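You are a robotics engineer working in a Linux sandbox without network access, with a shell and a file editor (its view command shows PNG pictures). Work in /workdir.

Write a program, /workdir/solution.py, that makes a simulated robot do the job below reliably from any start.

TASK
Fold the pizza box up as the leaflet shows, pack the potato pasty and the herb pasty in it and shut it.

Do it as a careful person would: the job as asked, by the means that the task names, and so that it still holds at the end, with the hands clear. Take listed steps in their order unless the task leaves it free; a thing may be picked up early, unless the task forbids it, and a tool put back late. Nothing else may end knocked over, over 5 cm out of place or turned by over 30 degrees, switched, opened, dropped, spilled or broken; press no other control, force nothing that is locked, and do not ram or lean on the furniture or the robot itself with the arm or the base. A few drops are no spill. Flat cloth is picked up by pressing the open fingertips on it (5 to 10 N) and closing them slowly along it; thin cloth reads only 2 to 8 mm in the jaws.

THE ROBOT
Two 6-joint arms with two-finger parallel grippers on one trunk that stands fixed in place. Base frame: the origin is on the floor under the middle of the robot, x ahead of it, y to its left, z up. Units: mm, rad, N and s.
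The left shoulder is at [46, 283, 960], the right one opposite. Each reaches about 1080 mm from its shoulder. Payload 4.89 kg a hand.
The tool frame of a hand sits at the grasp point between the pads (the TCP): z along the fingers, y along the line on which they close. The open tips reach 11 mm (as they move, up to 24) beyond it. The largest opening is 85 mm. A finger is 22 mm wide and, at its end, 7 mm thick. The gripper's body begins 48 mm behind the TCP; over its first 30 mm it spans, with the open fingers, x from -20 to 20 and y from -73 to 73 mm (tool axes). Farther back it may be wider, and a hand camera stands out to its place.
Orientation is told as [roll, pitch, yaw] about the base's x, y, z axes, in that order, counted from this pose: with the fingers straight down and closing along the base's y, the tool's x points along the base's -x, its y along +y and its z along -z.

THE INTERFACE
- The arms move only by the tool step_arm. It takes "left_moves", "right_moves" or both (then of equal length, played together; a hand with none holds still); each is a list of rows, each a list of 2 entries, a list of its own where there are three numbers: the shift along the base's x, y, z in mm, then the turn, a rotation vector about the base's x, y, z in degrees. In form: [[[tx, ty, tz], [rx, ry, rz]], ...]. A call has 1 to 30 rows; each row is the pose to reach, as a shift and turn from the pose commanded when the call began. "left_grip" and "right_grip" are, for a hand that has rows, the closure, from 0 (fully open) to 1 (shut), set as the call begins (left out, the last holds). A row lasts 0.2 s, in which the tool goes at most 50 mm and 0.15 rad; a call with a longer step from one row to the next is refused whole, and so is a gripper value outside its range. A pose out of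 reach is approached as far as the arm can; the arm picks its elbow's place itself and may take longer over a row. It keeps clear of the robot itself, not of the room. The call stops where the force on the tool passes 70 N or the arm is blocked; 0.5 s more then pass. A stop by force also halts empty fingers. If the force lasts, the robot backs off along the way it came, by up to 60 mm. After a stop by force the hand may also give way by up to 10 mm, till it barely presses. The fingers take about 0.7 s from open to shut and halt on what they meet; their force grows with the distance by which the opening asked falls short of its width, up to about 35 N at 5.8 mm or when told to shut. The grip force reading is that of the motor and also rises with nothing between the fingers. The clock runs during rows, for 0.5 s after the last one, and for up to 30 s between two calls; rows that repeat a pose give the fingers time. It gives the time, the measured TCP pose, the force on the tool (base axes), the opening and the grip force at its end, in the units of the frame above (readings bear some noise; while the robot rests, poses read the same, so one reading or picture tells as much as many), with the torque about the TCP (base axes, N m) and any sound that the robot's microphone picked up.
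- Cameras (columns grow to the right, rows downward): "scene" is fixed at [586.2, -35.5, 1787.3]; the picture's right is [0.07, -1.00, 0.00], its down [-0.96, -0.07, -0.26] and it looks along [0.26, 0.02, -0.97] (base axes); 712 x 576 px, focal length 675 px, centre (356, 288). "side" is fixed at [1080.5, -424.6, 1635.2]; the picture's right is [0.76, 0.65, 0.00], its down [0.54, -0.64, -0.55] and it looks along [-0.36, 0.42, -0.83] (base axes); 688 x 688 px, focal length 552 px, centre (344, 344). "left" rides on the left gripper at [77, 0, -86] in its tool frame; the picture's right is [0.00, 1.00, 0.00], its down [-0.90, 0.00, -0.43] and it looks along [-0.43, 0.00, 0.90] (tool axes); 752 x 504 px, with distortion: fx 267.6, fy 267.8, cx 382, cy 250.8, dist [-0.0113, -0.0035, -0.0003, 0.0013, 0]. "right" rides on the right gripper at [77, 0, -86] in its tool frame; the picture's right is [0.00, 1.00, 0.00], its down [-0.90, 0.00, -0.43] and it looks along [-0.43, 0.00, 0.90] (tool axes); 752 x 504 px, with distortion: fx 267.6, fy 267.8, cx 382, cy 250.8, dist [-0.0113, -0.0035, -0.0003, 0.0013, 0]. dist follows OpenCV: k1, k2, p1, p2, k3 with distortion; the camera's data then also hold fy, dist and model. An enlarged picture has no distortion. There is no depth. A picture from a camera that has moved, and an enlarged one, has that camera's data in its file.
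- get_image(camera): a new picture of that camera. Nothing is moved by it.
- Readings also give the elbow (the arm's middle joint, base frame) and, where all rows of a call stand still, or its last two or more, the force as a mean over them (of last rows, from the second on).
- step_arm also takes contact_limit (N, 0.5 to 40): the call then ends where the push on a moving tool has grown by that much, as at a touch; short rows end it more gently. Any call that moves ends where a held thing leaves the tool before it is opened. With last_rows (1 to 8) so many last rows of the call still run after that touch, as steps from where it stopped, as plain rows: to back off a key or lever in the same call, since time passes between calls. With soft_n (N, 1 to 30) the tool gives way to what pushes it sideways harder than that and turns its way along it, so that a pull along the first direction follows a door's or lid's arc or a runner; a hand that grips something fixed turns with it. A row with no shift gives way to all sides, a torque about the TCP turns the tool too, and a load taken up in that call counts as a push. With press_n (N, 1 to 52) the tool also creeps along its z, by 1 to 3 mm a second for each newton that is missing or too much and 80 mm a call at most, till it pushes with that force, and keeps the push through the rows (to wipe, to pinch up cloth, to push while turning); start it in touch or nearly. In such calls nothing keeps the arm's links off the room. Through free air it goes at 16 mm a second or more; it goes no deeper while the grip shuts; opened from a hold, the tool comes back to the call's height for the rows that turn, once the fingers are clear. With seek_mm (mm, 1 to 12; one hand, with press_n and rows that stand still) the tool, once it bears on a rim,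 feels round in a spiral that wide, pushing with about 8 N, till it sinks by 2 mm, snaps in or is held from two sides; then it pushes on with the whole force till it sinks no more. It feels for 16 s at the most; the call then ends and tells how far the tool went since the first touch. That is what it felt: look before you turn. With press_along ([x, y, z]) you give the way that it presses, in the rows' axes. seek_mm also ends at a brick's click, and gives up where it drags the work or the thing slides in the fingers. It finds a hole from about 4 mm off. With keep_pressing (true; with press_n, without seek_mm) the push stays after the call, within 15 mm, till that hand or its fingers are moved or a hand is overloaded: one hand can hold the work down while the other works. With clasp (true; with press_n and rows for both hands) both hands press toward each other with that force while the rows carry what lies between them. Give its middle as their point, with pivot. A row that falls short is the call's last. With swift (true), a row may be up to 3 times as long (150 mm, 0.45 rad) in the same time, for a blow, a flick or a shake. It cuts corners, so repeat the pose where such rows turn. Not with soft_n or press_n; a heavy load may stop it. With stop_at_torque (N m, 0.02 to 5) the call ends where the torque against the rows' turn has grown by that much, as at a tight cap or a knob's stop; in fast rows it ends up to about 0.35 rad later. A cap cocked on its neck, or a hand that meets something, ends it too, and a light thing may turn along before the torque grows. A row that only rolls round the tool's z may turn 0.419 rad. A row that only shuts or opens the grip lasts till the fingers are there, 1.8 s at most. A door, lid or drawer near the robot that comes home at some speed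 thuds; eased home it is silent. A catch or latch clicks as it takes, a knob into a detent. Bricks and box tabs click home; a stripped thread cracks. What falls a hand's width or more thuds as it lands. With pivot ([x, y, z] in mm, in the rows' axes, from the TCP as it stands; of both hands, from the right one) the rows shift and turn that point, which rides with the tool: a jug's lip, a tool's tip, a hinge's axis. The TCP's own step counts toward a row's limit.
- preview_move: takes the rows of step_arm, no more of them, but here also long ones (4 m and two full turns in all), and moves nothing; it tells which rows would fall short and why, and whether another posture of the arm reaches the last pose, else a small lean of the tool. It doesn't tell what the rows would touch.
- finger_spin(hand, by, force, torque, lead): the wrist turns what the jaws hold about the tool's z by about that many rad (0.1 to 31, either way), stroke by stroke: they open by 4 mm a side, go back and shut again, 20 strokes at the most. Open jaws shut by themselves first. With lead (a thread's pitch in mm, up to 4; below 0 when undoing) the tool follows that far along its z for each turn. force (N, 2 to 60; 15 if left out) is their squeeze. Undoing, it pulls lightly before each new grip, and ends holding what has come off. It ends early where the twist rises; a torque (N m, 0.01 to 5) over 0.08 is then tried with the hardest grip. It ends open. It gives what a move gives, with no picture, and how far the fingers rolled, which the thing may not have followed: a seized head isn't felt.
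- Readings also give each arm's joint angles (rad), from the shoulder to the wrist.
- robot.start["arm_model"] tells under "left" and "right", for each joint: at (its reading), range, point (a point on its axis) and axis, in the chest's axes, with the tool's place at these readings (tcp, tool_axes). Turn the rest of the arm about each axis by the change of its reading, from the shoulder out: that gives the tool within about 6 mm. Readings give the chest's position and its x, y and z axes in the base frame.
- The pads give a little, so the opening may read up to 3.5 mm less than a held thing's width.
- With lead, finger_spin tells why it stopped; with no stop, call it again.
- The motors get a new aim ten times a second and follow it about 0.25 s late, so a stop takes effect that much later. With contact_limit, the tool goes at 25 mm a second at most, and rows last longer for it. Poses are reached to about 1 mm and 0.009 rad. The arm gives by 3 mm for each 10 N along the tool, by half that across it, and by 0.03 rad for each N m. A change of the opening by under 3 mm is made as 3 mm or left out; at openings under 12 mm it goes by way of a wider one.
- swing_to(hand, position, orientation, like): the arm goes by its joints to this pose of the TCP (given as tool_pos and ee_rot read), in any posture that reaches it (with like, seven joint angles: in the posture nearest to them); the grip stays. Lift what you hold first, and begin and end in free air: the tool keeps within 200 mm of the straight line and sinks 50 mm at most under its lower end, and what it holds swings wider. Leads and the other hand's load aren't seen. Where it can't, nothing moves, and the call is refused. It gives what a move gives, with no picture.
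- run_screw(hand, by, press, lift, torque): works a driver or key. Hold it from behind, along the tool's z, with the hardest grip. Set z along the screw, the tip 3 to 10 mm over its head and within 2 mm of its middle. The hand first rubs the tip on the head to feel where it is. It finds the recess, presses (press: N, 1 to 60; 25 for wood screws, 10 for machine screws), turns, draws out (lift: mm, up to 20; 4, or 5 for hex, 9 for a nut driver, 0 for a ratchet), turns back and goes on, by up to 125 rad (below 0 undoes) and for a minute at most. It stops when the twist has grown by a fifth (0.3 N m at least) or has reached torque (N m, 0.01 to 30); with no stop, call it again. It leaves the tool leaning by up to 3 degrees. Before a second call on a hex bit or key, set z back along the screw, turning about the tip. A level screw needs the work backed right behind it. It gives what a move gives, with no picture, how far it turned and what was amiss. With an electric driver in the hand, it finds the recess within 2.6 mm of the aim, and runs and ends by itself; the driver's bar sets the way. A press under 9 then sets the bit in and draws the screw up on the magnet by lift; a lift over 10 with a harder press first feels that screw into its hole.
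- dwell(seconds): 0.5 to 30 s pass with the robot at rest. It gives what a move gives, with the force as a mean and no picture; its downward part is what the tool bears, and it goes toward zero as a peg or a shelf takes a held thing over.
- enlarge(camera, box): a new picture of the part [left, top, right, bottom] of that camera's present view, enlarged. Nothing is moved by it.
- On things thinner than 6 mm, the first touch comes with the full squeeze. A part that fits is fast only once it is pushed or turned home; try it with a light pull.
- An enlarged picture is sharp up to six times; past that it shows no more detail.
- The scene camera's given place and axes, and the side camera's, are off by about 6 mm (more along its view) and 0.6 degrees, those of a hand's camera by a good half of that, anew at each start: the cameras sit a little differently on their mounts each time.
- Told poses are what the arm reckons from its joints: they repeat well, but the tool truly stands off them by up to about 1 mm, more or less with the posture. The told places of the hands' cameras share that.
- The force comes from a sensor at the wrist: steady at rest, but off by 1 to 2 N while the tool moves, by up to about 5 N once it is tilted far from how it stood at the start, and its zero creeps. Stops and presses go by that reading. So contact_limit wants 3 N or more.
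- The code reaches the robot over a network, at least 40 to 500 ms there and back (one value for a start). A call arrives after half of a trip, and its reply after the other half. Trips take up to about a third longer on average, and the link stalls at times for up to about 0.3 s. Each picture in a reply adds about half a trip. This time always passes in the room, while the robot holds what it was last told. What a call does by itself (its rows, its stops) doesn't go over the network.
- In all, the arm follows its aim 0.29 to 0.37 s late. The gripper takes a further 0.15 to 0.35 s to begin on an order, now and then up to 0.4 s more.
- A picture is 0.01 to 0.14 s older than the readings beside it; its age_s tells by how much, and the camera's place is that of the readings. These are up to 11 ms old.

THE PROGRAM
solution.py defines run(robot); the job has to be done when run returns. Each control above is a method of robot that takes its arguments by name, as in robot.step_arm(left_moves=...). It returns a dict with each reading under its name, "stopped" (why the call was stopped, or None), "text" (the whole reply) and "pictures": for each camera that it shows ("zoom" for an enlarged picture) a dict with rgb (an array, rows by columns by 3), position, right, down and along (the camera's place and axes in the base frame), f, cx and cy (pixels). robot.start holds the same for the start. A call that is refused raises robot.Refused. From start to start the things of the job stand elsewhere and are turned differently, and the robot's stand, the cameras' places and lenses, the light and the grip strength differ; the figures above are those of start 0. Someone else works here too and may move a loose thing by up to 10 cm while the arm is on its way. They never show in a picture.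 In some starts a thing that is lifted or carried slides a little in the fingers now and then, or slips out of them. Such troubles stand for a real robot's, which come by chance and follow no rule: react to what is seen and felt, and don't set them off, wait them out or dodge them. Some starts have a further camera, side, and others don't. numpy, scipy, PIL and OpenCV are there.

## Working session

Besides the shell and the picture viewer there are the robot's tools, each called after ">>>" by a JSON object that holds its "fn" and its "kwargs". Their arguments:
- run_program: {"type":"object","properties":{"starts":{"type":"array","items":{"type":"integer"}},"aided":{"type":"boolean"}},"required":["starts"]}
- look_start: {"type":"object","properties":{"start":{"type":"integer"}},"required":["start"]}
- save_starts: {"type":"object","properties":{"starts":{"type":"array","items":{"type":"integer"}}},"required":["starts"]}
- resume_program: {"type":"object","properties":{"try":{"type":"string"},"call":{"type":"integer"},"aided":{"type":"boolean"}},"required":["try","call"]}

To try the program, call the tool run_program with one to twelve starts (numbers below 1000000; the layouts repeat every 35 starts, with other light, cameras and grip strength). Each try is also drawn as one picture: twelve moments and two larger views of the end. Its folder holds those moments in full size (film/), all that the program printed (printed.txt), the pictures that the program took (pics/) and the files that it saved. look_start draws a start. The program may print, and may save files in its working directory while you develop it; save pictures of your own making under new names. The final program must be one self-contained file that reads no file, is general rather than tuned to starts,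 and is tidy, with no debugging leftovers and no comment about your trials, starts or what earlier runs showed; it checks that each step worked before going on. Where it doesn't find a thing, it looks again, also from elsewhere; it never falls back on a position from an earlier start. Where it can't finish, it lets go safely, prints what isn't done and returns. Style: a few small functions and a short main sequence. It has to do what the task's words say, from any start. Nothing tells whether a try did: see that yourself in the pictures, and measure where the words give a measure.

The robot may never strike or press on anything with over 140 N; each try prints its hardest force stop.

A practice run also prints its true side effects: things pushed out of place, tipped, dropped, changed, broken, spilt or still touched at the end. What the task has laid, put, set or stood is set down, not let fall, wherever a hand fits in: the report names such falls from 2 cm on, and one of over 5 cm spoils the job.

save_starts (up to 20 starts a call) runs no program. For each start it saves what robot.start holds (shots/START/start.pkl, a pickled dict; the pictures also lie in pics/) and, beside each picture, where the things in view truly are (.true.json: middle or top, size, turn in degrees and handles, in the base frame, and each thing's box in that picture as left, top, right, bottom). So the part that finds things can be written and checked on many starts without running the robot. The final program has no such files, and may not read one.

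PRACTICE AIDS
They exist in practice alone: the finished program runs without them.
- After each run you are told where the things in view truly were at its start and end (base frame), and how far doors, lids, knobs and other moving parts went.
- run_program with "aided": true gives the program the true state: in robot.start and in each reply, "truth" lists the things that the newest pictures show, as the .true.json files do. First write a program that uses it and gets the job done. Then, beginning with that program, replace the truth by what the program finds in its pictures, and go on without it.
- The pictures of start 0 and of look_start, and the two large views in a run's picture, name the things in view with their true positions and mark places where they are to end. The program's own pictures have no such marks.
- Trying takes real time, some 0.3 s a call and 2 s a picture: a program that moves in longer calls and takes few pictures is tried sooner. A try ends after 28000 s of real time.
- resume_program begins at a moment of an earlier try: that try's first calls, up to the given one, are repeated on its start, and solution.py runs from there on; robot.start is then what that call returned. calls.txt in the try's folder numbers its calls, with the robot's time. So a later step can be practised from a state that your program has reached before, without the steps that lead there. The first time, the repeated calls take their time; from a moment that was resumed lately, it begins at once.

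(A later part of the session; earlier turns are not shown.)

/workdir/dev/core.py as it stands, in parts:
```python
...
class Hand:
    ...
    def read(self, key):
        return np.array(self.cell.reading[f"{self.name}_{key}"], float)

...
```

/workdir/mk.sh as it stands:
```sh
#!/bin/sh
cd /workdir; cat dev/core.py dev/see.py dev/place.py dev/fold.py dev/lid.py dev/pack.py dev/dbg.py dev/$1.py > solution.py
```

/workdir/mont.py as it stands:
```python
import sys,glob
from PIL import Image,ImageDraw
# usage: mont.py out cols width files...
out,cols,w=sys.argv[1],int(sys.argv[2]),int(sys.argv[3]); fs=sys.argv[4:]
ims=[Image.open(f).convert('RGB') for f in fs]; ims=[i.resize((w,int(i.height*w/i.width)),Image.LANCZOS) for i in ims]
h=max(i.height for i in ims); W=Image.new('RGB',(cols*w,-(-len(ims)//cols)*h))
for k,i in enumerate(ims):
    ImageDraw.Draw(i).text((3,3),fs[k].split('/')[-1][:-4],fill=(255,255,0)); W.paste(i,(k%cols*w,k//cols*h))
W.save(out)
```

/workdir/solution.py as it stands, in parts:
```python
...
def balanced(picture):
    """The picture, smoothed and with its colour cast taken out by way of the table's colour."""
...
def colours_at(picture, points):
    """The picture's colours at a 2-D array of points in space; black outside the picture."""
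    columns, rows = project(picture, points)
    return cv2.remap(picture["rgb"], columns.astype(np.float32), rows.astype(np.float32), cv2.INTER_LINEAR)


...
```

```bash
cd /workdir && cat dev/place.py dev/fold.py
```

```text
# The blank is folded with its near side over the table's edge, where a finger gets under it.
WORK_Y, FROM_EDGE = 170.0, 52.0
LOOKOUTS = ((WORK_Y, 240), (WORK_Y - 70, 330), (WORK_Y + 70, 330))


def reaching(hand, point, spin=0.0):
    """Attitude with the wrist leant toward the shoulder as far as it takes to reach the point."""
    start = hand.cell.robot.start
    shoulder = np.add(start["chest position"], start["arm_model"][hand.name]["point"][0])
    away = (point - shoulder)[:2]
    lean = np.degrees(np.arcsin(np.clip((np.linalg.norm(away) - 830) / 300, 0, 0.75)))
    return attitude(*(-lean * away / np.linalg.norm(away)), spin)


def park(cell):
    """Both hands up and aside, out of the cameras' way."""
    cell.frame = Frame()
    cell.travel({hand: [((hand.aim[0][0], hand.aim[0][1], 1000), hand.aim[1]), ((500, y, 1020), attitude())]
                 for hand, y in ((cell.left, 450), (cell.right, -350))})


def view_from(hand, x, y, height, spin=0.0):
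    """A picture from the hand's camera, with the hand at a place over the table."""
    place = np.array([x, y, TABLE_HEIGHT + height])
    hand.cell.frame = Frame()
    hand.travel((place, attitude()), *[(place, attitude(spin=spin))] * 2, opening=0)
    return hand.picture()


def survey(cell):
    """Calibrate the left hand's camera on the blank, seen from three sides, and find the table's edge."""
    rough = table_edge(cell.picture("scene")) or table_edge(cell.left.picture())
    if rough is None:
        raise Trouble("the table was not found")
    for y, height in LOOKOUTS:
        pictures = [view_from(cell.left, rough + 100, y, height, spin) for spin in (90, -90, 0)]
        blank, error, length = fit_outline(pictures, search_blank(pictures[-1]))
        edge = table_edge(remounted(pictures[-1], error))
        dbg_blank(cell, blank, error, length, edge)
        if length > 600 and edge is not None and abs(edge - rough) < 40:
            cell.left.mount_error, cell.edge = error, edge
            return blank
    raise Trouble("the flat box was not found")


def find_blank(cell):
    for y, height in LOOKOUTS:
        picture = view_from(cell.left, cell.edge + 100, y, height)
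        blank, _, length = fit_outline([picture], search_blank(picture), doubt=MOUNT_DOUBT / 20)
        dbg_blank(cell, blank, _, length, None)
        if length > 450:
            return blank
    raise Trouble("the flat box was not found")


def drag(cell, start, goal):
    """Slide the blank under two fingertips. It turns only while it travels, so a short way gets a detour."""
    on_lid = next((v for v in (230, 200, 170) if start.point((30, v, 0))[0] > cell.edge + 30), 140)
    spots, way = {cell.left: (30, on_lid, CARD), cell.right: (0, -60, CARD)}, goal.origin - start.origin
    detour = max(0.0, 60 - np.linalg.norm(way) / 3) * V
    stages = [Frame(start.origin + share * way + (1 - abs(2 * share - 1)) * detour,
                    start.yaw + share * (goal.yaw - start.yaw)) for share in np.linspace(0, 1, 7)]
    paths = {}
    for hand, spot in spots.items():
        points = [frame.point(spot) for frame in stages]
        rot = min((reaching(hand, point) for point in points), key=lambda r: -r[2, 2])
        paths[hand] = [tip_at(point + 3 * UP, rot, -UP) for point in points]
    press = {"press_n": 18, "press_along": [0, 0, -1]}
    cell.travel({hand: [shifted(path[0], 70 * UP)] for hand, path in paths.items()}, opening=0)
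    cell.move({hand: path[:1] for hand, path in paths.items()}, step=25)
    cell.move({hand: path[:1] * 7 for hand, path in paths.items()}, **press)
    cell.move({hand: path[1:] for hand, path in paths.items()}, step=24, **press)
    dbg('dragged', cell.left, cell.right.force, pic=False)
    cell.move({hand: [shifted(path[-1], 90 * UP), shifted(path[-1], [0, aside, 160])]
               for (hand, path), aside in zip(paths.items(), (0, -200))})
    cell.left.sync()
    cell.right.sync()


def place_blank(cell):
    """Bring the blank to the table's edge, square to it and between the arms."""
    park(cell)
    blank, ends = survey(cell), [(0, -190, 0), (0, 280, 0)]
    goal = Frame((cell.edge + FROM_EDGE, WORK_Y, TABLE_HEIGHT))
    for _ in range(8):
        drag(cell, blank, Frame(goal.origin - 5 * U))
        blank = find_blank(cell)
        misses = blank.point(ends) - goal.point(ends)
        if np.all(np.abs(misses[:, :2] + [2, 0]) < [[7, 20], [12, 20]]):
            cell.frame = blank
            return
    raise Trouble("the flat box would not slide to the table's edge")


CREASE_TIME = 4.0
STRIP, FRONT, CLAMP_U = 6.6, 104.2, -12.0


def on_panel(hinge, outward, angle, radius):
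    """Point on the outer face of a panel that is raised by `angle` from lying flat along `outward`."""
    c, s = cos_sin(angle)
    return hinge + radius * (c * outward + s * UP) + CARD / 2 * (s * outward - c * UP)


def prise_up(hand, hinge, outward, length, rot):
    """Press the fingertips against a flat panel's edge, carry it up by friction and let it go."""
    def at(point):
        return tip_at(point, rot, -outward)

    start = on_panel(hinge, outward, 0, length + 7)
    for squeeze in (6, 7, 5, 8, 6, 9):
        hand.travel(at(start + 60 * UP), opening=0)
        hand.move(at(start + 5 * UP))
        free = hand.force
        hand.feel(-12 * UP, "the table", step=1.5)
        hand.feel(-16 * outward, "the card's edge", limit=4, step=1.5)
        error = hand.target[0] - at(on_panel(hinge, outward, 0, length))[0] - 2 * UP
        hand.shift(-squeeze * outward - 2 * UP, step=1.5)
        dbg('squeezed', hand, error, pic=False)
        angles = np.linspace(0, 1, 15)[1:] ** 1.5 * 38
        hand.move(*[at(on_panel(hinge, outward, a, length - squeeze) + error) for a in angles])
        carried = (hand.force - free) @ outward > 2.5
        dbg('prised', hand, carried)
        hand.shift(28 * outward)
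        if carried:
            return
    raise Trouble("a panel would not come up from the table")


def fold_panel(hand, hinge, outward, length, angle):
    """Fold a flat panel well past upright, as it springs back by nearly half."""
    sideways, below = abs(outward[0]), 10.0
    spin, first = -90 * outward[1], 0 if outward[0] < 0 else 13
    rot = attitude(spin=spin)
    if first:
        prise_up(hand, hinge, outward, length, rot)
    else:
        hand.travel(tip_at(on_panel(hinge, outward, 0, length + 10) + 90 * UP, rot, -outward), opening=0)
    path = [on_panel(hinge, outward, first, length + 8)]
    path += [on_panel(hinge, outward, a, length - np.interp(a, [40, 80], [5, 0])) for a in np.linspace(first, 90, 12)]
    poses = [tip_at(np.maximum(p - below * UP, [-np.inf, -np.inf, 2 if first else -below]), rot, -outward) for p in path]
    hand.move(poses[0])
    hand.move(*poses[1:], step=8)
    over = [tip_at(on_panel(hinge, outward, a, length - below) + sideways * (a - 90) * 0.6 * V,
                   attitude(0, sideways * (a - 90) * 0.3, spin), -outward)
            for a in np.linspace(min(98, angle - 10), angle, 7)]
    hand.move(*over)
    hand.cell.wait(CREASE_TIME)
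    dbg('panel held', hand)
    hand.move(*over[::-2], shifted(over[0], 12 * outward + 30 * UP), shifted(over[0], 12 * outward + 70 * UP))
    dbg('panel done', hand)


def fold_ear(hand, side, end, rot):
    """Sweep an ear round its upright hinge until it nearly lies along the side wall."""
    def at(angle, radius, height=18.0):
        c, s = cos_sin(angle)
        along, behind = np.array([-side * s, end * c, 0]), np.array([side * c, end * s, 0])
        reach = np.abs(behind @ rot[:, :2]) @ [PAD_HALF_WIDTH, PAD_THICK] + CARD / 2
        return tip_at(np.array([side * SIDE_U, end * EAR_V, height]) + radius * along + reach * behind, rot)

    hand.travel(at(-24, 40, 85), opening=0)
    sweep = [at(a, 38) for a in np.linspace(-10, 165, 13)]
    hand.move(at(-24, 40), *sweep, step=20)
    hand.cell.wait(CREASE_TIME)
    dbg('ear held', hand)
    hand.move(*sweep[:5:-2], at(80, 38, 85), step=30)
    dbg('ear done', hand)


def hold_by_ears(hand):
    """Press both back ears onto the floor: that stands the side walls upright and pins the box."""
    rot, spot = attitude(spin=-90), np.array([0, EAR_V - 1, 0])
    hand.travel(tip_at(spot + 110 * UP, rot, opening=85), opening=85)
    hand.move(tip_at(spot + 54 * UP, rot, opening=85), step=15)
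    dbg('on ears', hand)
    hand.move(*[tip_at(spot + 42 * UP, rot, opening=58)] * 3, opening=58)
    dbg('ears down', hand)
    hand.move(*[hand.target] * 6, press_n=14, press_along=[0, 0, -1], keep_pressing=True)
    dbg('ears pressed', hand)


def lift_from_below(hand, end, edge_u, radius, angle, rot):
    """Raise the front (end -1) or the lid (end 1) with a slanting finger under its overhanging edge."""
    hinge, outward = np.array([edge_u, end * END_V, CARD / 2]), end * V

    def at(angle):
        contact = on_panel(hinge, outward, angle, radius) + cos_sin(angle)[1] * PAD_THICK * outward
        return tip_at(contact + np.interp(angle, [5, 25], [17, 27]) * rot[:, 2], rot, U)

    below = shifted(at(0), -4 * UP)
    hand.travel(shifted(below, [-20, 0, 80]), opening=0)
    hand.move(shifted(below, -22 * U))
    hand.move(below, step=12)
    hand.move(*map(at, np.linspace(0, angle, 16)))


def raise_front(hand):
    lift_from_below(hand, -1, -77, 85, 88, attitude(-55))
    dbg('front lifted', hand)
    hand.shift([0, -75, -10], step=20)
    hand.shift([-30, -10, 60])
    dbg('front let go', hand)


def on_inner_wall(angle, radius, front=90.0):
    """Point and normal on the inner wall, rolled by `angle` over the top of the raised front wall."""
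    def along(degrees):
        return turn(-degrees) @ -V

    crease = np.array([0, -END_V, CARD / 2]) + WALL * along(front) + STRIP * along(front + min(0.75 * angle, 95))
    normal = along(front + angle - 90)
    return crease + radius * along(front + angle) + CARD / 2 * normal, normal


def push_inner_wall(hand):
    """Stand the front wall up and push the inner wall over the ears with the shut fingers."""
    rot, hinge = attitude(0, -8), np.array([0, -END_V, CARD / 2])

    def over(angle):
        point, normal = on_inner_wall(angle, np.interp(angle, [0, 80, 84, 150], [37, 35, 20, 21]) + 5 * (angle > 82))
        return tip_at(point, rot, -normal)

    up = [tip_at(on_panel(hinge, -V, a, FRONT) - np.interp(a, [40, 90], [7, 11]) * UP, rot, V)
          for a in np.linspace(25, 90, 9)]
    hand.travel(shifted(up[0], 80 * UP), opening=0)
    hand.move(up[0])
    hand.move(*up[1:], step=15)
    dbg('front up', hand)
    hand.move(*map(over, (10, 20, 26, 30, 33, 36, 39, 42)))
    dbg('push', hand)
    hand.move(*map(over, range(45, 81, 4)))
    dbg('push', hand)
    hand.move(*map(over, range(86, 151, 8)), step=8)
    dbg('push', hand)
    hand.cell.wait(CREASE_TIME)
    hand.move(*map(over, (120, 90, 60)), shifted(over(60), [0, -30, 50]), step=15)
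    dbg('pushed', hand)


def clamp_front(hand):
    """Squeeze front and inner wall together between the jaws."""
    def lead(point, lean, gap):
        rot = turn(lean) @ attitude(-15)
        return point + CLAMP_U * U - rot @ [0, gap / 2, tip_depth(gap) + 2], rot

    path = [lead(on_inner_wall(angle, 30, front)[0], lean, 48)
            for front, angle, lean in ((46, 66, 56), (54, 78, 54), (66, 84, 50), (78, 90, 44), (90, 98, 38))]
    hand.travel(shifted(path[0], [0, -35, 45]), opening=48)
    hand.move(path[0], step=20)
    hand.move(*path[1:], step=8)
    dbg('lead', hand, hand.cell.left.force)
    for angle, lean in ((115, 31), (132, 24), (148, 16), (160, 8), (170, 2)):
        point = on_inner_wall(angle, 30)[0]
        gap = (point[1] + END_V + CARD / 2) / cos_sin(lean)[0]
        hand.move(lead(point, lean, gap), step=15, opening=gap)
    hand.move(*[tip_at((CLAMP_U, 3.3 - END_V, 19), attitude(-15))] * 3, opening=0)
    dbg('shut', hand, hand.read('grasp_force'))


def seat_tabs(left, right):
    """Press the top of the clamped wall down until the tabs click into the slots."""
    rot, spot = attitude(16, 20, -90), np.array([56, 3 - END_V, WALL + 6])
    left.rise(40)
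    left.travel(tip_at(spot + [0, 40, 60], rot), opening=0)
    left.move(tip_at(spot + 8 * UP, rot))
    press_tabs(left, right)


def press_tabs(left, right):
    left.feel(-14 * UP, "the front wall's top", limit=4, step=3)
    left.move(*[left.target] * 6, press_n=50, press_along=[0, 0, -1], keep_pressing=True)
    right.move(*[right.target] * 4, opening=16)
    dbg('eased', right, left.force, right.cell.reading.get('heard'))
    right.move(*[right.target] * 2, opening=50)
    right.sync()
    right.shift([-25, 0, 90])
    left.rise(60)
    dbg('front done', right)


def fold_walls(cell):
    left, right = cell.left, cell.right
    left.travel(tip_at((-100, 150, 150), attitude()))
    right.pin(attitude(0, -30, 90), 0, -15)
    fold_panel(left, np.array([-SIDE_U, 0, CARD / 2]), -U, WALL, 140)
    left.travel(tip_at((0, 90, 120), attitude()))
    fold_panel(left, np.array([SIDE_U, 0, CARD / 2]), U, WALL, 140)
    for side in (1, -1):
        fold_ear(left, side, 1, attitude())
    left.travel(tip_at((0, 180, 150), attitude(0, 28)))
    right.rise()
    right.travel(tip_at((0, -200, 150), attitude(-5, -15)))
    left.pin(attitude(0, 30, 0), 0, 22)
    for side in (1, -1):
        fold_ear(right, side, -1, attitude(-5, -15))


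def fold_front(cell):
    left, right = cell.left, cell.right
    raise_front(right)
    left.rise()
    hold_by_ears(left)
    push_inner_wall(right)
    clamp_front(right)
    seat_tabs(left, right)
```

```bash
cd /workdir && cat dev/lid.py; cat dev/mock.py; ls runs/036_start12 runs/036_start12/pics | head -60; cat /tmp/f.py
```

```text
STRADDLE, PUSH_AT, WINGS_CLEAR = 50.0, 116.0, 59.0


def raised(pose, back, lid=0.0):
    """Where a pose on the flat lid gets to when the back wall's and the lid's creases are folded."""
    for v, angle in ((END_V + WALL, lid), (END_V, back)):
        hinge = np.array([0, v, CARD / 2])
        pose = hinge + turn(angle) @ (pose[0] - hinge), turn(angle) @ pose[1]
    return pose


def slide_tray(cell, by):
    """Draw the box along the table under the right hand's fingertips, which then keep holding it."""
    hand = cell.right
    hand.pin(attitude(0, -20), 0, 10, 22)
    hand.move(shifted(hand.target, by), step=15, press_n=22, press_along=[0, 0, -1])
    hand.move(*[hand.target] * 5, press_n=45, press_along=[0, 0, -1], keep_pressing=True)
    cell.frame = Frame(cell.frame.point(0.9 * np.array(by)), cell.frame.yaw)
    dbg('slid', hand)


def locate(cell, outline, height, spot, least):
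    """Correct the box's frame by one of its outlines, seen from the left hand."""
    frame, hand = cell.frame, cell.left
    for aside in (0, 40, -40):
        hand.travel((np.add(spot, [aside, 0, abs(aside)]), attitude()), opening=0)
        found, _, length = fit_outline([hand.picture()], Frame(frame.origin + height * UP, frame.yaw), outline,
                                       doubt=MOUNT_DOUBT / 20)
        dbg_blank(cell, found, _, length, None)
        if length > least:
            cell.frame = Frame(found.origin - height * UP, found.yaw)
            return
    raise Trouble("the box is not where it was left")


def raise_back(cell):
    """Fold the back wall up, with the lid on it."""
    left, right = cell.left, cell.right
    left.travel(tip_at((-100, 200, 170), attitude()))
    slide_tray(cell, [0, -80, 0])
    lift_from_below(left, 1, -116, 112, 92, attitude(-30))
    dbg('back lifted', left, cam='side')
    left.shift([0, 95, -25], step=20)
    left.shift([-30, 0, 0])
    left.travel(tip_at((-150, 300, 170), attitude()))
    right.rise()
    dbg('back let go', left, cam='side')


def fold_lid(cell):
    """Fold the flap so far that it stays square, the wings less: their spring will hold the lid shut."""
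    left, right = cell.left, cell.right
    rot = attitude(0, -35, 90)
    descent = [tip_at(raised(((0, 196, 11), rot), back)[0], rot, -UP) for back in np.linspace(64, 0, 9)]
    right.travel(shifted(descent[0], -30 * V), opening=0)
    right.move(*descent, step=12)
    right.press(40, "the lid")
    dbg('lid pinned', right, cam='side')
    locate(cell, OUTLINE[OUTLINE[:, 1] > 140], 0, (20, 300, 170), 150)
    fold_panel(left, np.array([-WING_U, 215, CARD / 2]), -U, WING, 102)
    left.travel(tip_at((0, 300, 120), attitude()))
    fold_panel(left, np.array([WING_U, 215, CARD / 2]), U, WING, 102)
    left.travel(tip_at((30, 330, 110), attitude()))
    fold_panel(left, np.array([0, END_V + WALL + LID, CARD / 2]), V, FLAP, 170)
    left.travel(tip_at((0, 380, 120), attitude(0, 20, -90)))
    right.rise()
    dbg('lid folded', right, cam='side')


def on_lid(ajar, u, along, depth):
    """Point `along` the lid from its hinge and `depth` below it, with the back wall upright."""
    return np.array([u, END_V, CARD / 2 + WALL]) + turn(-ajar) @ [0, -along, -depth]


def straddling(point, rot):
    """TCP pose that puts the leading corner of the nearer of two parted fingers at a point."""
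    return point - rot @ [-PAD_HALF_WIDTH, -STRADDLE / 2, tip_depth(STRADDLE)], rot


def over_lid(ajar, u):
    """One finger on top of the lid at u, the other lower down, beside the far wing."""
    return straddling(on_lid(ajar, u, PUSH_AT, -CARD / 2), attitude(8, -6, -118))


def beside_wing(ajar, u):
    return tip_at(on_lid(ajar, u, PUSH_AT + 4, 25), attitude(-12, -22), U)


def swing_lid(cell):
    """Bring the lid over the box, until its wings are just above the side walls."""
    left, right = cell.left, cell.right
    rot, end = attitude(0, 20, -90), np.array([63, END_V + WALL + LID, 0])
    steady = tip_at((0, -81.5, WALL + 14), attitude(0, -22, 90), V)
    path = [straddling(raised((end, rot), back)[0] + 18 * rot[:, 2], rot) for back in np.linspace(12, 68, 9)]
    path += [straddling(raised((end - 18 * V, rot), back)[0], rot) for back in (75, 82, 90)]
    for share in np.linspace(0, 1, 6)[1:]:
        path.append(straddling(on_lid(90 - share * (90 - WINGS_CLEAR), 63, LID - 18 - share * (LID - 18 - PUSH_AT), -CARD / 2),
                               blend(path[0], over_lid(0, 0), share)[1]))
    right.travel(shifted(steady, 70 * UP), opening=0)
    right.move(steady)
    right.press(20, "the front wall's top")
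    left.travel(shifted(path[0], [0, 40, 130]), shifted(path[0], 30 * V), opening=STRADDLE)
    left.move(*path)
    dbg('swung', left, right.force, cam='side')
    right.rise(30)


def shut_lid(cell):
    """Push both wings in, guide them between the side walls and press the lid down."""
    left, right = cell.left, cell.right
    swing_lid(cell)
    right.travel(shifted(beside_wing(WINGS_CLEAR, -125), -80 * V), beside_wing(WINGS_CLEAR, -112))
    dbg('beside', right, left.force, cam='side')
    cell.move({left: [over_lid(WINGS_CLEAR, 58), over_lid(WINGS_CLEAR, 29)],
               right: [beside_wing(WINGS_CLEAR, -100), beside_wing(WINGS_CLEAR, -73.5)]}, step=6)
    dbg('wings in', left, left.force, right.force, cam='side')
    arc = np.linspace(WINGS_CLEAR, 33, 11)[1:]
    cell.move({left: [over_lid(a, 29) for a in arc], right: [beside_wing(a, -73.5) for a in arc]})
    dbg('lowered', left, left.force, right.force, cam='side')
    cell.move({left: [over_lid(33, 55)], right: [beside_wing(33, -98)]}, step=8)
    dbg('wings free', left, left.force, right.force, cam='side')
    left.move(*[over_lid(a, 55) for a in np.linspace(33, 2, 11)[1:]])
    dbg('down', left, cam='side')
    left.rise(60)
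    left.travel(tip_at((50, 250, 200), attitude(0, 0, -90)))
    flush = tip_at((0, -58, WALL + 1.5), attitude(), -UP)
    right.travel(shifted(right.target, 60 * UP), shifted(flush, 60 * UP))
    right.move(shifted(flush, 16 * UP), step=15)
    right.move(flush, flush, flush, step=3)
    dbg('pressed', right, cam='side')
    right.rise(60)


def push_onto_table(cell):
    """Slide the box off the table's edge."""
    hand = cell.right
    start = tip_at((-SIDE_U - 12, 12, 14), attitude(-12), U)
    hand.travel(shifted(start, [-10, 0, 100]))
    hand.move(start)
    hand.move(shifted(start, 65 * U), shifted(start, 55 * U), step=10)
    hand.rise()
    dbg('pushed', hand, cam='side')


"""kinematic mock: python3 dev/mock.py x0 y0 [x0 y0 ...]; calls solution.mock_run(robot, frame)"""
import sys,pickle,numpy as np,traceback,importlib.util
from scipy.spatial.transform import Rotation as Rot
from scipy.spatial import cKDTree
import os; DEPTH=int(os.environ.get('D',2))
R0=np.diag([-1.,1,-1]); ST=pickle.load(open('/workdir/shots/0/start.pkl','rb'))
def rod(a,t):
    K=np.array([[0,-a[2],a[1]],[a[2],0,-a[0]],[-a[1],a[0],0]]); return np.eye(3)+np.sin(t)*K+(1-np.cos(t))*K@K
class Arm:
    def __init__(s,h):
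        m=ST['arm_model'][h]; k=[0,1,3,4,5,6]
        s.q0=np.array(m['at'])[k]; s.P=np.array(m['point'])[k]+[0,0,960]; s.A=np.array(m['axis'])[k]; s.A/=np.linalg.norm(s.A,axis=1)[:,None]
        s.rng=np.array(m['range'])[k]; s.t=np.array(m['tcp'])+[0,0,960]; s.R=Rot.from_matrix(np.array(m['tool_axes']).T).as_matrix(); s.q=s.q0.copy(); s.w=85.
        s.p,s.Q,_,_=s.fk(s.q)
    def fk(s,q):
        R=np.eye(3); t=np.zeros(3); P=[];A=[]
        for i in range(6):
            P.append(R@s.P[i]+t); A.append(R@s.A[i]); r=rod(s.A[i],q[i]-s.q0[i]); t=t+R@(s.P[i]-r@s.P[i]); R=R@r
        return R@s.t+t,R@s.R,np.array(P),np.array(A)
    def ik(s,p,Q):
        q=s.q.copy()
        for _ in range(40):
            t,R,P,A=s.fk(q); e=np.r_[(p-t)/300,Rot.from_matrix(Q@R.T).as_rotvec()]
            if np.abs(e).max()<1e-4: break
            J=np.vstack([np.cross(A,t-P).T/300,A.T]); d=np.linalg.solve(J.T@J+1e-4*np.eye(6),J.T@e); q=np.clip(q+d*min(1,.3/np.abs(d).max()),s.rng[:,0],s.rng[:,1])
        s.q=q; s.p,s.Q=p,Q; return np.abs(e).max()*300
    def spheres(s):
        t,R,P,A=s.fk(s.q); h=s.w/2; d=24.2-57+np.sqrt(57.2**2-(h-5.5)**2); L=[]
        for g in(1,-1):
            for x in(-7,0,7):
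                for z in(4,12): L.append((x,g*(h+3.7),d-z,4))
                for z in(24,34): L.append((x,g*(h+7),d-z,7))
            for k in(0,.5,1):
                for x in(-8,8): L.append((x,g*((h+24)*(1-k)+(55+h/6)*k),(d-52)*(1-k)+(-66-h/2)*k,9))
        L+=[(0,0,-68,20),(0,0,-105,38),(0,0,-140,40),(0,0,-180,42),(0,0,-215,45),(0,0,-255,48),(80,10,-97,20),(80,-10,-97,20),(55,0,-110,14)]
        L=np.array(L,float); S=[np.c_[L[:,:3]@R.T+t,L[:,3]]]
        w2=P[4]; w1=P[3]; ax=A[3]*np.sign(A[3]@(w1-w2))
        for a,b,r in((P[5],w2,45),(w2-A[4]*45,w2+A[4]*45,45),(w2,w1+ax*15,45),(w1,P[2]+ax*((w1-P[2])@ax),42)):
            S.append(np.array([[*(a+(b-a)*k),r] for k in np.linspace(0,1,int(np.linalg.norm(b-a)/25)+2)]))
        return np.vstack(S)
class Robot:
    class Refused(Exception): pass
    def __init__(s): s.a={h:Arm(h) for h in('left','right')}; s.t=0; s.log={}; s.start=s.reply()
    def reply(s,stopped=None):
        r={'t':s.t,'stopped':stopped,'text':'','pictures':{},'arm_model':ST['arm_model'],'chest position':[0,0,960.],'chest axes':np.eye(3).tolist()}
        for h,a in s.a.items():
            r.update({h+'_tool_pos':a.p,h+'_ee_rot':Rot.from_matrix(a.Q@R0.T).as_euler('xyz'),h+"_wrist_force":np.random.randn(3)*30,h+'_gripper_width':a.w,h+'_grasp_force':0,h+'_joint angles':np.insert(a.q,2,0)})
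        return r
    def dwell(s,seconds): s.t+=seconds; return s.reply()
    def get_image(s,camera): return s.reply()
    def step_arm(s,**k):
        st=[f for f in traceback.extract_stack() if f.filename.endswith('solution.py')]
        st=[f for f in st if f.name not in('move','travel','shift','feel','rise','pin','<module>')][:DEPTH]
        key=' '.join(str(f.lineno) for f in st)+' '+((st[-1].line or '')[:50] if st else '')
        g=s.log.setdefault(key,dict(err=0,elbow=9,lim=9,gap=999,low=999,w2=9,t=0)); t0=s.t; stop=None
        hs=[h for h in s.a if h+'_moves' in k]; base={h:(s.a[h].p,s.a[h].Q) for h in hs}; n=len(k[hs[0]+'_moves']); assert n<=30
        if 'contact_limit' in k: n=max(1,n//2); stop='stopped'
        for i in range(n):
            for h in hs:
                a=s.a[h]
                if h+'_grip' in k: a.w=85*(1-k[h+'_grip'])
                d,r=k[h+'_moves'][i]; p=base[h][0]+d; Q=Rot.from_rotvec(r,degrees=True).as_matrix()@base[h][1]; f=3 if k.get('swift') else 1
                assert np.linalg.norm(p-a.p)<=50*f and Rot.from_matrix(Q@a.Q.T).magnitude()<=.15*f
                g['err']=max(g['err'],a.ik(p,Q),100*(a.q[2]>2.74)*a.q[2]); g['elbow']=min(g['elbow'],a.q[2]); g['w2']=min(g['w2'],abs(np.sin(a.q[4])))
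                g['lim']=min(g['lim'],np.minimum(a.q-a.rng[:,0],a.rng[:,1]-a.q)[[0,1,3,4,5]].min())
            A,B=s.a['left'].spheres(),s.a['right'].spheres()
            g['gap']=min(g['gap'],(np.linalg.norm(A[:,None,:3]-B[None,:,:3],axis=2)-A[:,None,3]-B[None,:,3]).min())
            for h in hs: S=(A if h=='left' else B)[24+12:]; g['low']=min(g['low'],(S[:,2]-S[:,3]).min()-740)
            s.t+=.2
        s.t+=.8; g['t']+=s.t-t0; return s.reply(stop)
if __name__=='__main__':
    sp=importlib.util.spec_from_file_location('solution','/workdir/solution.py'); S=importlib.util.module_from_spec(sp); sp.loader.exec_module(S)
    S.dbg=lambda *a,**k:None; S.check=lambda *a,**k:None
    v=list(map(float,sys.argv[1:])); logs=[]
    for x,y in zip(v[::2],v[1::2]):
        r=Robot(); S.true_frame=lambda c:S.Frame([x,y,740],0); S.mock_run(r); logs.append(r.log)
    for k in logs[0]:
        print(f"{k[:60]:60}",' | '.join((f"ERR{g['err']:.0f} " if g['err']>.5 else '')+f"el{g['elbow']:.2f} lim{g['lim']:.1f} s{g['w2']:.1f} gap{g['gap']:.0f} low{g['low']:.0f}" for g in (l[k] for l in logs)),f"{logs[0][k]['t']:.0f}s")
runs/036_start12:
calls.txt
film
film.png
log.json
pics
printed.txt
solution.py

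runs/036_start12/pics:
000_left.json
000_left.png
000_right.json
000_right.png
000_scene.json
000_scene.png
000_side.json
000_side.png
002_scene.json
002_scene.png
004_left.json
004_left.png
007_left.json
007_left.png
009_left.json
009_left.png
018_left.json
018_left.png
027_left.json
027_left.png
036_left.json
036_left.png
040_scene.json
040_scene.png
042_right.json
042_right.png
045_right.json
045_right.png
048_right.json
048_right.png
050_right.json
050_right.png
054_right.json
054_right.png
058_right.json
058_right.png
060_right.json
060_right.png
062_right.json
062_right.png
073_right.json
073_right.png
078_right.json
078_right.png
import pickle,numpy as np,importlib.util,cv2,json,time
sp=importlib.util.spec_from_file_location('solution','/workdir/solution.py'); S=importlib.util.module_from_spec(sp); sp.loader.exec_module(S)
for i in range(20):
    st=pickle.load(open(f'/workdir/shots/{i}/start.pkl','rb'))
    T={x['name']:x for c in st['pictures'] for x in json.load(open(f'/workdir/shots/{i}/pics/000_{c}.true.json'))['things']}
    s=''
    for k in('scene','right'):
        t=time.time(); F=S.find_pasties(S.balanced(st['pictures'][k]),763); t=time.time()-t
        for f in F[:4]:
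            n=min(('potato pasty','herb pasty'),key=lambda n:np.linalg.norm(f.origin-T[n]['centre'])); d=np.linalg.norm(f.origin-T[n]['centre'])
            s+=f" {n[0]}{d:.0f}/{(f.yaw-T[n]['yaw']+90)%180-90:.0f}/{f.score:.3f}" if d<30 else f" X{f.origin[:2].astype(int)}{f.score:.3f}"
        s+=' |'
    print(i,s)
print(t)
```

```bash
cd /workdir && cat > /tmp/ds.py <<'EOF'
import json,glob,numpy as np,cv2,re,os
from PIL import Image
def load(f):
    j=json.load(open(f[:-4]+'.json')); j=j.get('camera',j) if isinstance(j.get('camera'),dict) else j
    j['rgb']=np.array(Image.open(f).convert('RGB')); return j
def ds():
    out=[]
    for d in sorted(glob.glob('/workdir/runs/036_*')):
        L=json.load(open(d+'/log.json')); F=[f for f in sorted(glob.glob(d+'/pics/*_right.png')) if not f.endswith('000_right.png')]
        k=0
        for tag,T in L:
            if k>=len(F): break
            out.append((d.split('_')[-1],tag,F[k],T)); k+=1
            if tag=='held' and False: k+=1
        if k!=len(F): print('mismatch',d,k,len(F))
    return out
if __name__=='__main__':
    for r in ds(): print(r[0],r[1],os.path.basename(r[2]),end=' | ')
    print(ds()[0][3]); print(open(ds()[0][2][:-4]+'.json').read()[:600])
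EOF
python3 /tmp/ds.py | cut -c1-3000; python3 mont.py /tmp/m.png 4 1800 runs/036_start15/pics/0[3-9]*_right.png runs/036_start10/pics/0[3-9]*_right.png
```

```text
start1 over 033_right.png | start1 h90 036_right.png | start1 h50 039_right.png | start1 h50off 041_right.png | start1 over 044_right.png | start1 h90 048_right.png | start1 h50 050_right.png | start1 h50off 052_right.png | start1 after 058_right.png | start10 over 033_right.png | start10 over 040_right.png | start10 h90 045_right.png | start10 h50 048_right.png | start10 h50off 050_right.png | start10 after 054_right.png | start12 over 042_right.png | start12 h90 045_right.png | start12 h50 048_right.png | start12 h50off 050_right.png | start12 over 054_right.png | start12 h90 058_right.png | start12 h50 060_right.png | start12 h50off 062_right.png | start12 held 073_right.png | start12 after 078_right.png | start13 over 044_right.png | start13 h90 048_right.png | start13 h50 050_right.png | start13 h50off 052_right.png | start13 over 056_right.png | start13 h90 059_right.png | start13 h50 062_right.png | start13 h50off 064_right.png | start13 held 074_right.png | start13 after 079_right.png | start15 over 042_right.png | start15 over 052_right.png | start15 h90 056_right.png | start15 h50 058_right.png | start15 h50off 060_right.png | start15 held 070_right.png | start15 after 074_right.png | start16 over 053_right.png | start16 h90 057_right.png | start16 h50 059_right.png | start16 h50off 061_right.png | start16 over 065_right.png | start16 h90 069_right.png | start16 h50 071_right.png | start16 h50off 073_right.png | start16 held 090_right.png | start16 after 094_right.png | start2 over 043_right.png | start2 h90 047_right.png | start2 h50 049_right.png | start2 h50off 051_right.png | start2 over 055_right.png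 | start2 h90 058_right.png | start2 h50 060_right.png | start2 h50off 062_right.png | start2 after 069_right.png | start9 over 034_right.png | start9 h90 038_right.png | start9 h50 040_right.png | start9 h50off 042_right.png | start9 over 046_right.png | start9 h90 049_right.png | start9 h50 052_right.png | start9 h50off 054_right.png | start9 held 063_right.png | start9 after 068_right.png | {'potato pasty': {'name': 'potato pasty', 'centre': [814.0, -204.0, 763.0], 'size': [109.0, 52.0, 22.0], 'yaw': 32.0, 'tilt': 0, 'foot_top_z': [752.0, 773.0]}, 'herb pasty': {'name': 'herb pasty', 'centre': [769.0, -115.0, 763.0], 'size': [109.0, 52.0, 22.0], 'yaw': 23.0, 'tilt': 0, 'foot_top_z': [752.0, 773.0]}}
{"position": [801.6, -140.7, 996.3], "right": [0.9647, 0.2631, -0.0038], "down": [0.2393, -0.8709, 0.4292], "along": [0.1096, -0.4149, -0.9032], "f": 267.6, "cx": 382.0, "cy": 250.8, "fy": 267.8, "dist": [-0.0113, -0.0035, -0.0003, 0.0013, 0], "model": "radial", "age_s": 0.021}
```

View /tmp/m.png

```text
read_image /tmp/m.png failed: ret.returncode=1, ret.stderr=b'convert: the picture is 7200x4824 pixels; each side may be at most 4096\n'
```

```bash
cd /workdir && cat mont.py; python3 mont.py /tmp/m.png 4 450 runs/036_start15/pics/0[4-9]*_right.png runs/036_start10/pics/0[3-9]*_right.png runs/035_start7/pics/{294,341,359}_right.png
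```

```text
import sys,glob
from PIL import Image,ImageDraw
# usage: mont.py out cols width files...
out,cols,w=sys.argv[1],int(sys.argv[2]),int(sys.argv[3]); fs=sys.argv[4:]
ims=[Image.open(f).convert('RGB') for f in fs]; ims=[i.resize((w,int(i.height*w/i.width)),Image.LANCZOS) for i in ims]
h=max(i.height for i in ims); W=Image.new('RGB',(cols*w,-(-len(ims)//cols)*h))
for k,i in enumerate(ims):
    ImageDraw.Draw(i).text((3,3),fs[k].split('/')[-1][:-4],fill=(255,255,0)); W.paste(i,(k%cols*w,k//cols*h))
W.save(out)
```

View /tmp/m.png

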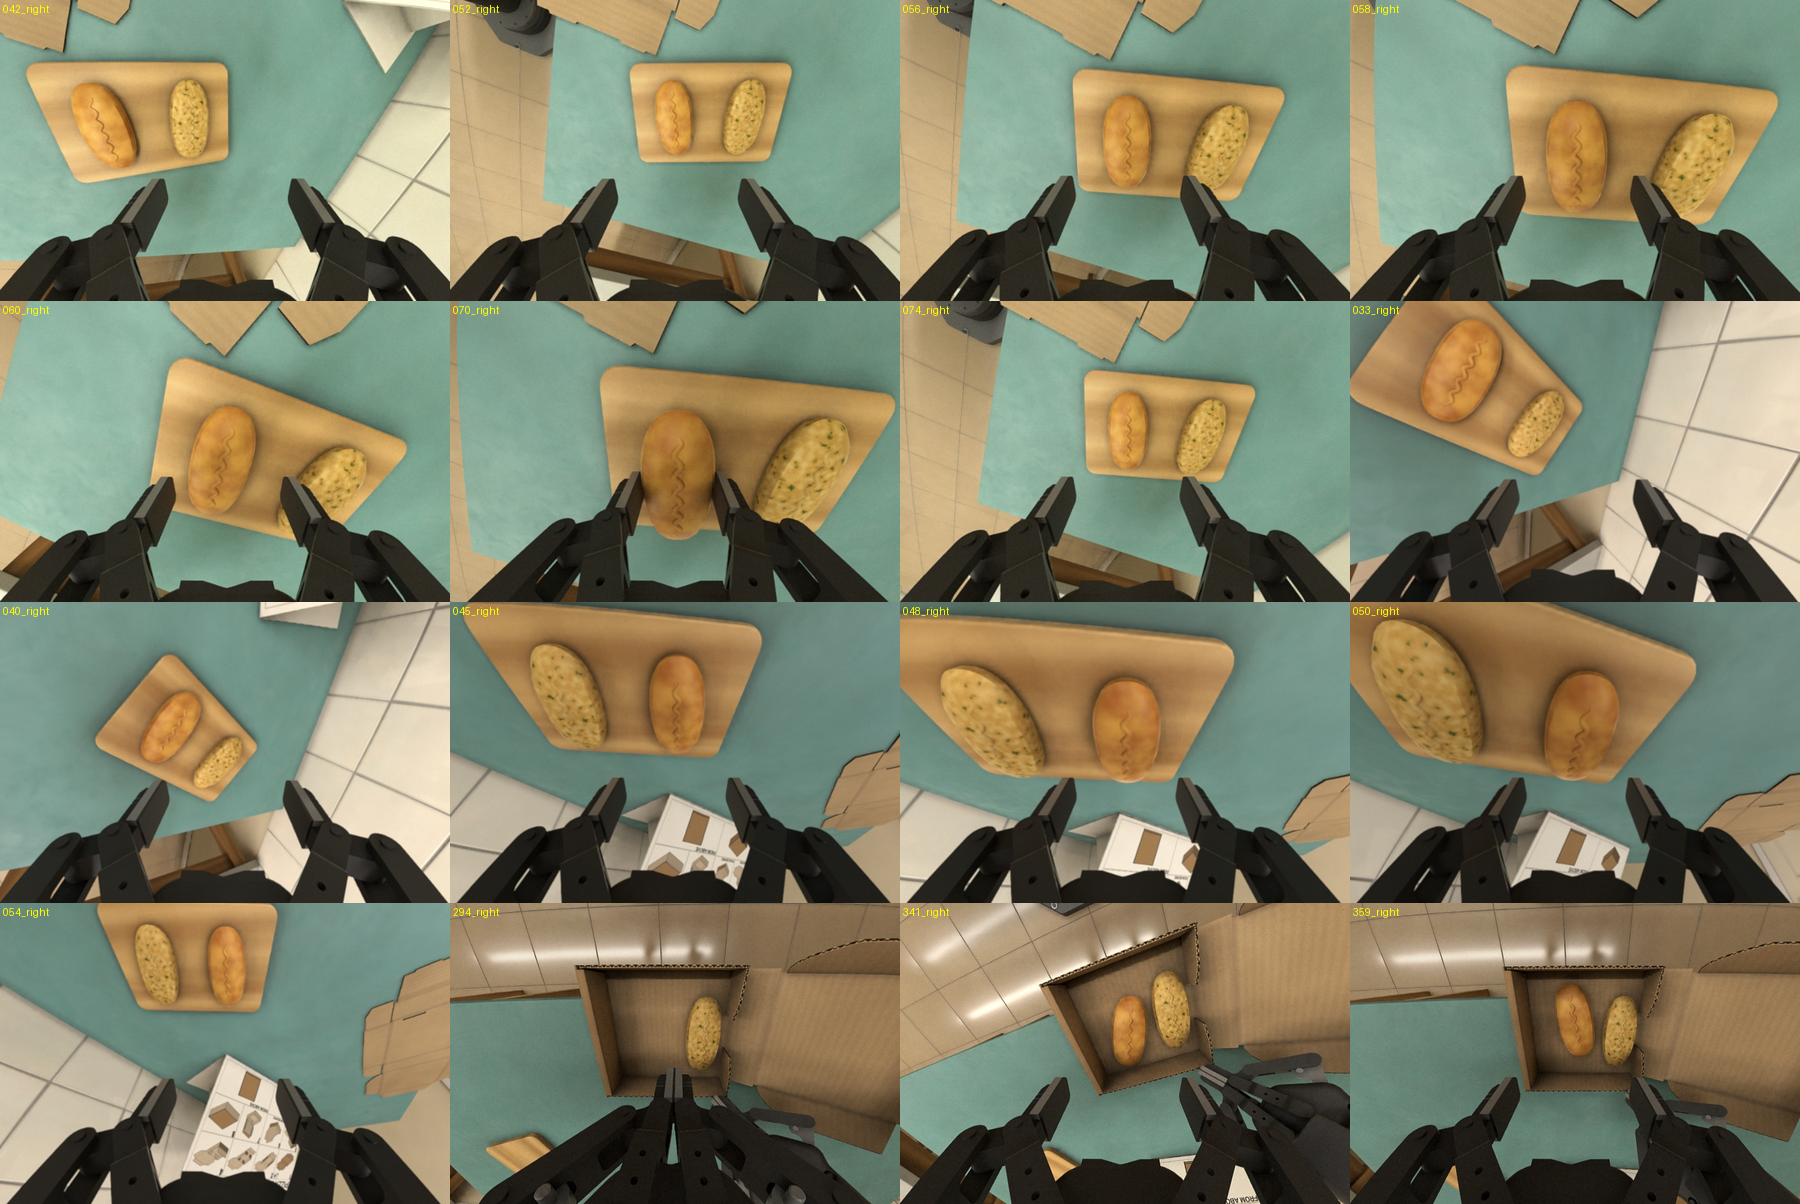

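```bash
cd /workdir && ./mk.sh full >/dev/null; cat > /tmp/ev.py <<'EOF'
import sys; sys.path.insert(0,'/tmp')
from ds import *
import importlib.util
sp=importlib.util.spec_from_file_location('solution','/workdir/solution.py'); S=importlib.util.module_from_spec(sp); sp.loader.exec_module(S)
tiles=[]
for st,tag,f,T in ds():
    if tag not in('over',): continue
    p=S.balanced(load(f)); c=(np.array(T['potato pasty']['centre'])+T['herb pasty']['centre'])/2
    g=np.stack(np.broadcast_arrays(c[0]-np.arange(-130,130)[:,None],c[1]-np.arange(-130,130),763.),-1)
    v=S.colours_at(p,g)+5
    a=np.log(v[...,1]/v[...,2]); b=np.log(v[...,0]/v[...,2])
    tiles.append(np.vstack([np.clip(v,0,255),np.repeat(np.clip((a-.3)*400,0,255)[...,None],3,2),np.repeat(np.clip((b-.6)*280,0,255)[...,None],3,2)]))
tiles=tiles[::2]
Image.fromarray(np.hstack(tiles).astype(np.uint8)).save('/tmp/m.png')
EOF
python3 /tmp/ev.py
```

```text
(no output)
```

View /tmp/m.png

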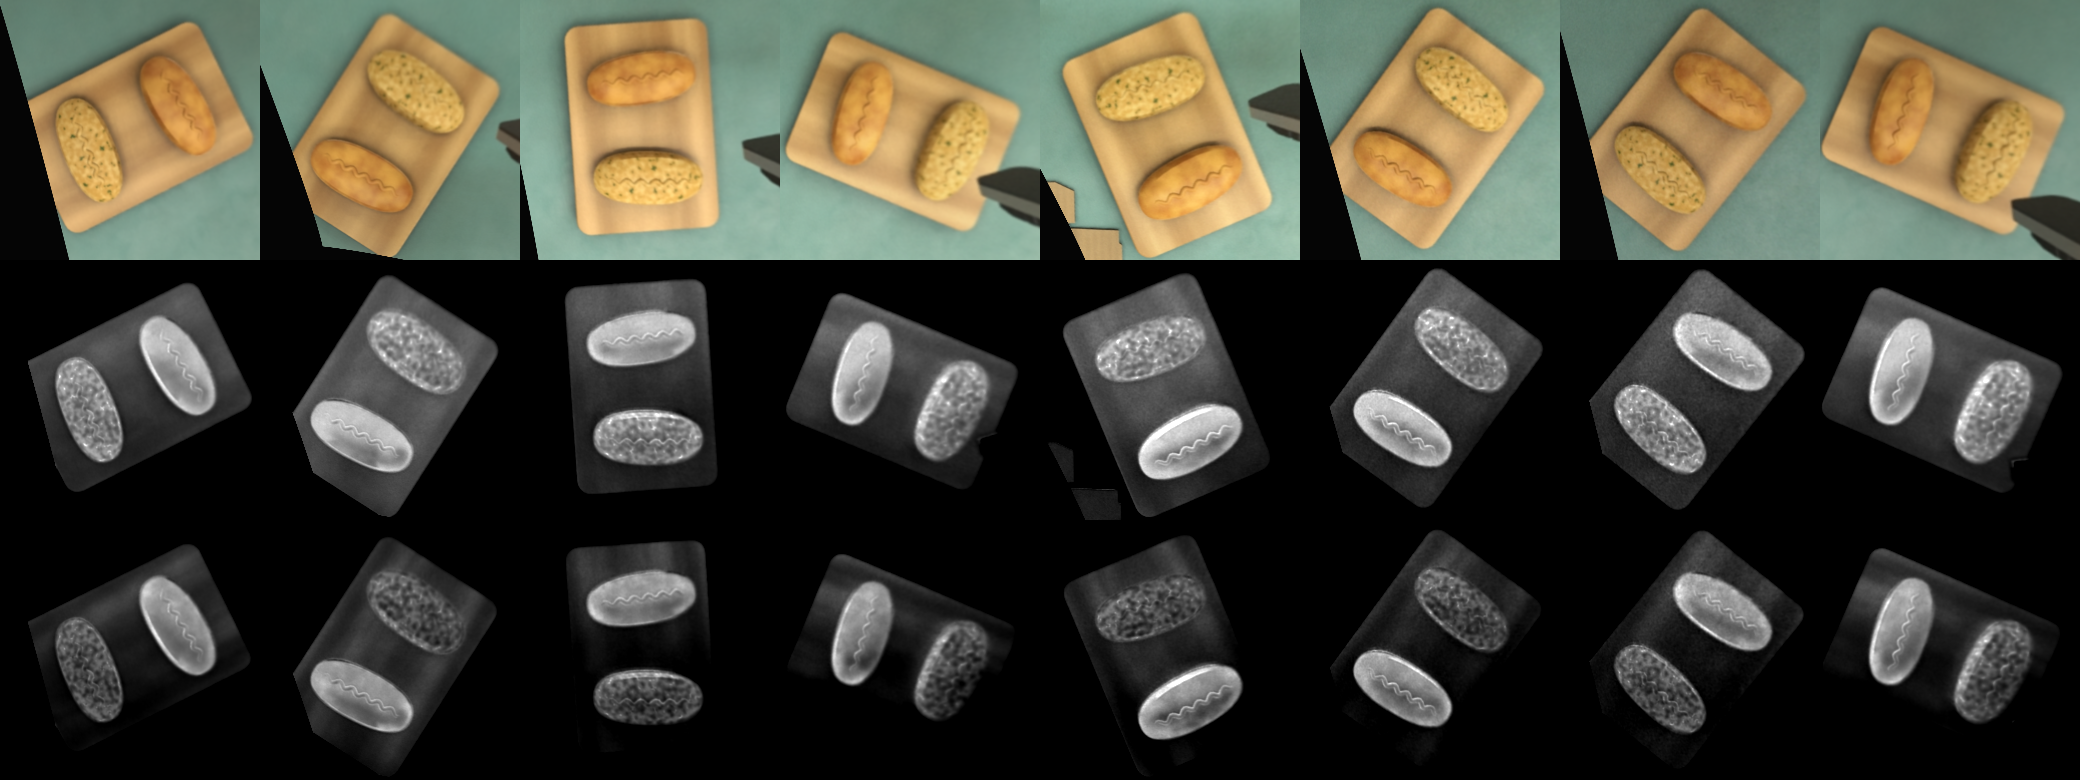

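```bash
cd /workdir && cat > /tmp/ev.py <<'EOF'
import sys; sys.path.insert(0,'/tmp')
from ds import *
import importlib.util
sp=importlib.util.spec_from_file_location('solution','/workdir/solution.py'); S=importlib.util.module_from_spec(sp); sp.loader.exec_module(S)
tiles=[]
for f in ['034_start0/pics/275','034_start0/pics/307','035_start7/pics/288','035_start7/pics/294','035_start7/pics/338','035_start7/pics/359','035_start15/pics/301']:
    p=S.balanced(load('/workdir/runs/'+f+'_right.png')); c=np.array(p['position'])*[1,0,0]+[30,95,0]
    g=np.stack(np.broadcast_arrays(c[0]-np.arange(-130,130)[:,None],c[1]-np.arange(-130,130),754.),-1)
    v=S.colours_at(p,g)+5
    a=np.log(v[...,1]/v[...,2]); w=v+20; b=np.log(w[...,1]/w[...,2])
    tiles.append(np.vstack([np.clip(v,0,255),np.repeat(np.clip((a-.3)*400,0,255)[...,None],3,2),np.repeat(np.clip((b-.2)*480,0,255)[...,None],3,2)]))
Image.fromarray(np.hstack(tiles).astype(np.uint8)).save('/tmp/m.png')
EOF
python3 /tmp/ev.py
```

```text
(no output)
```

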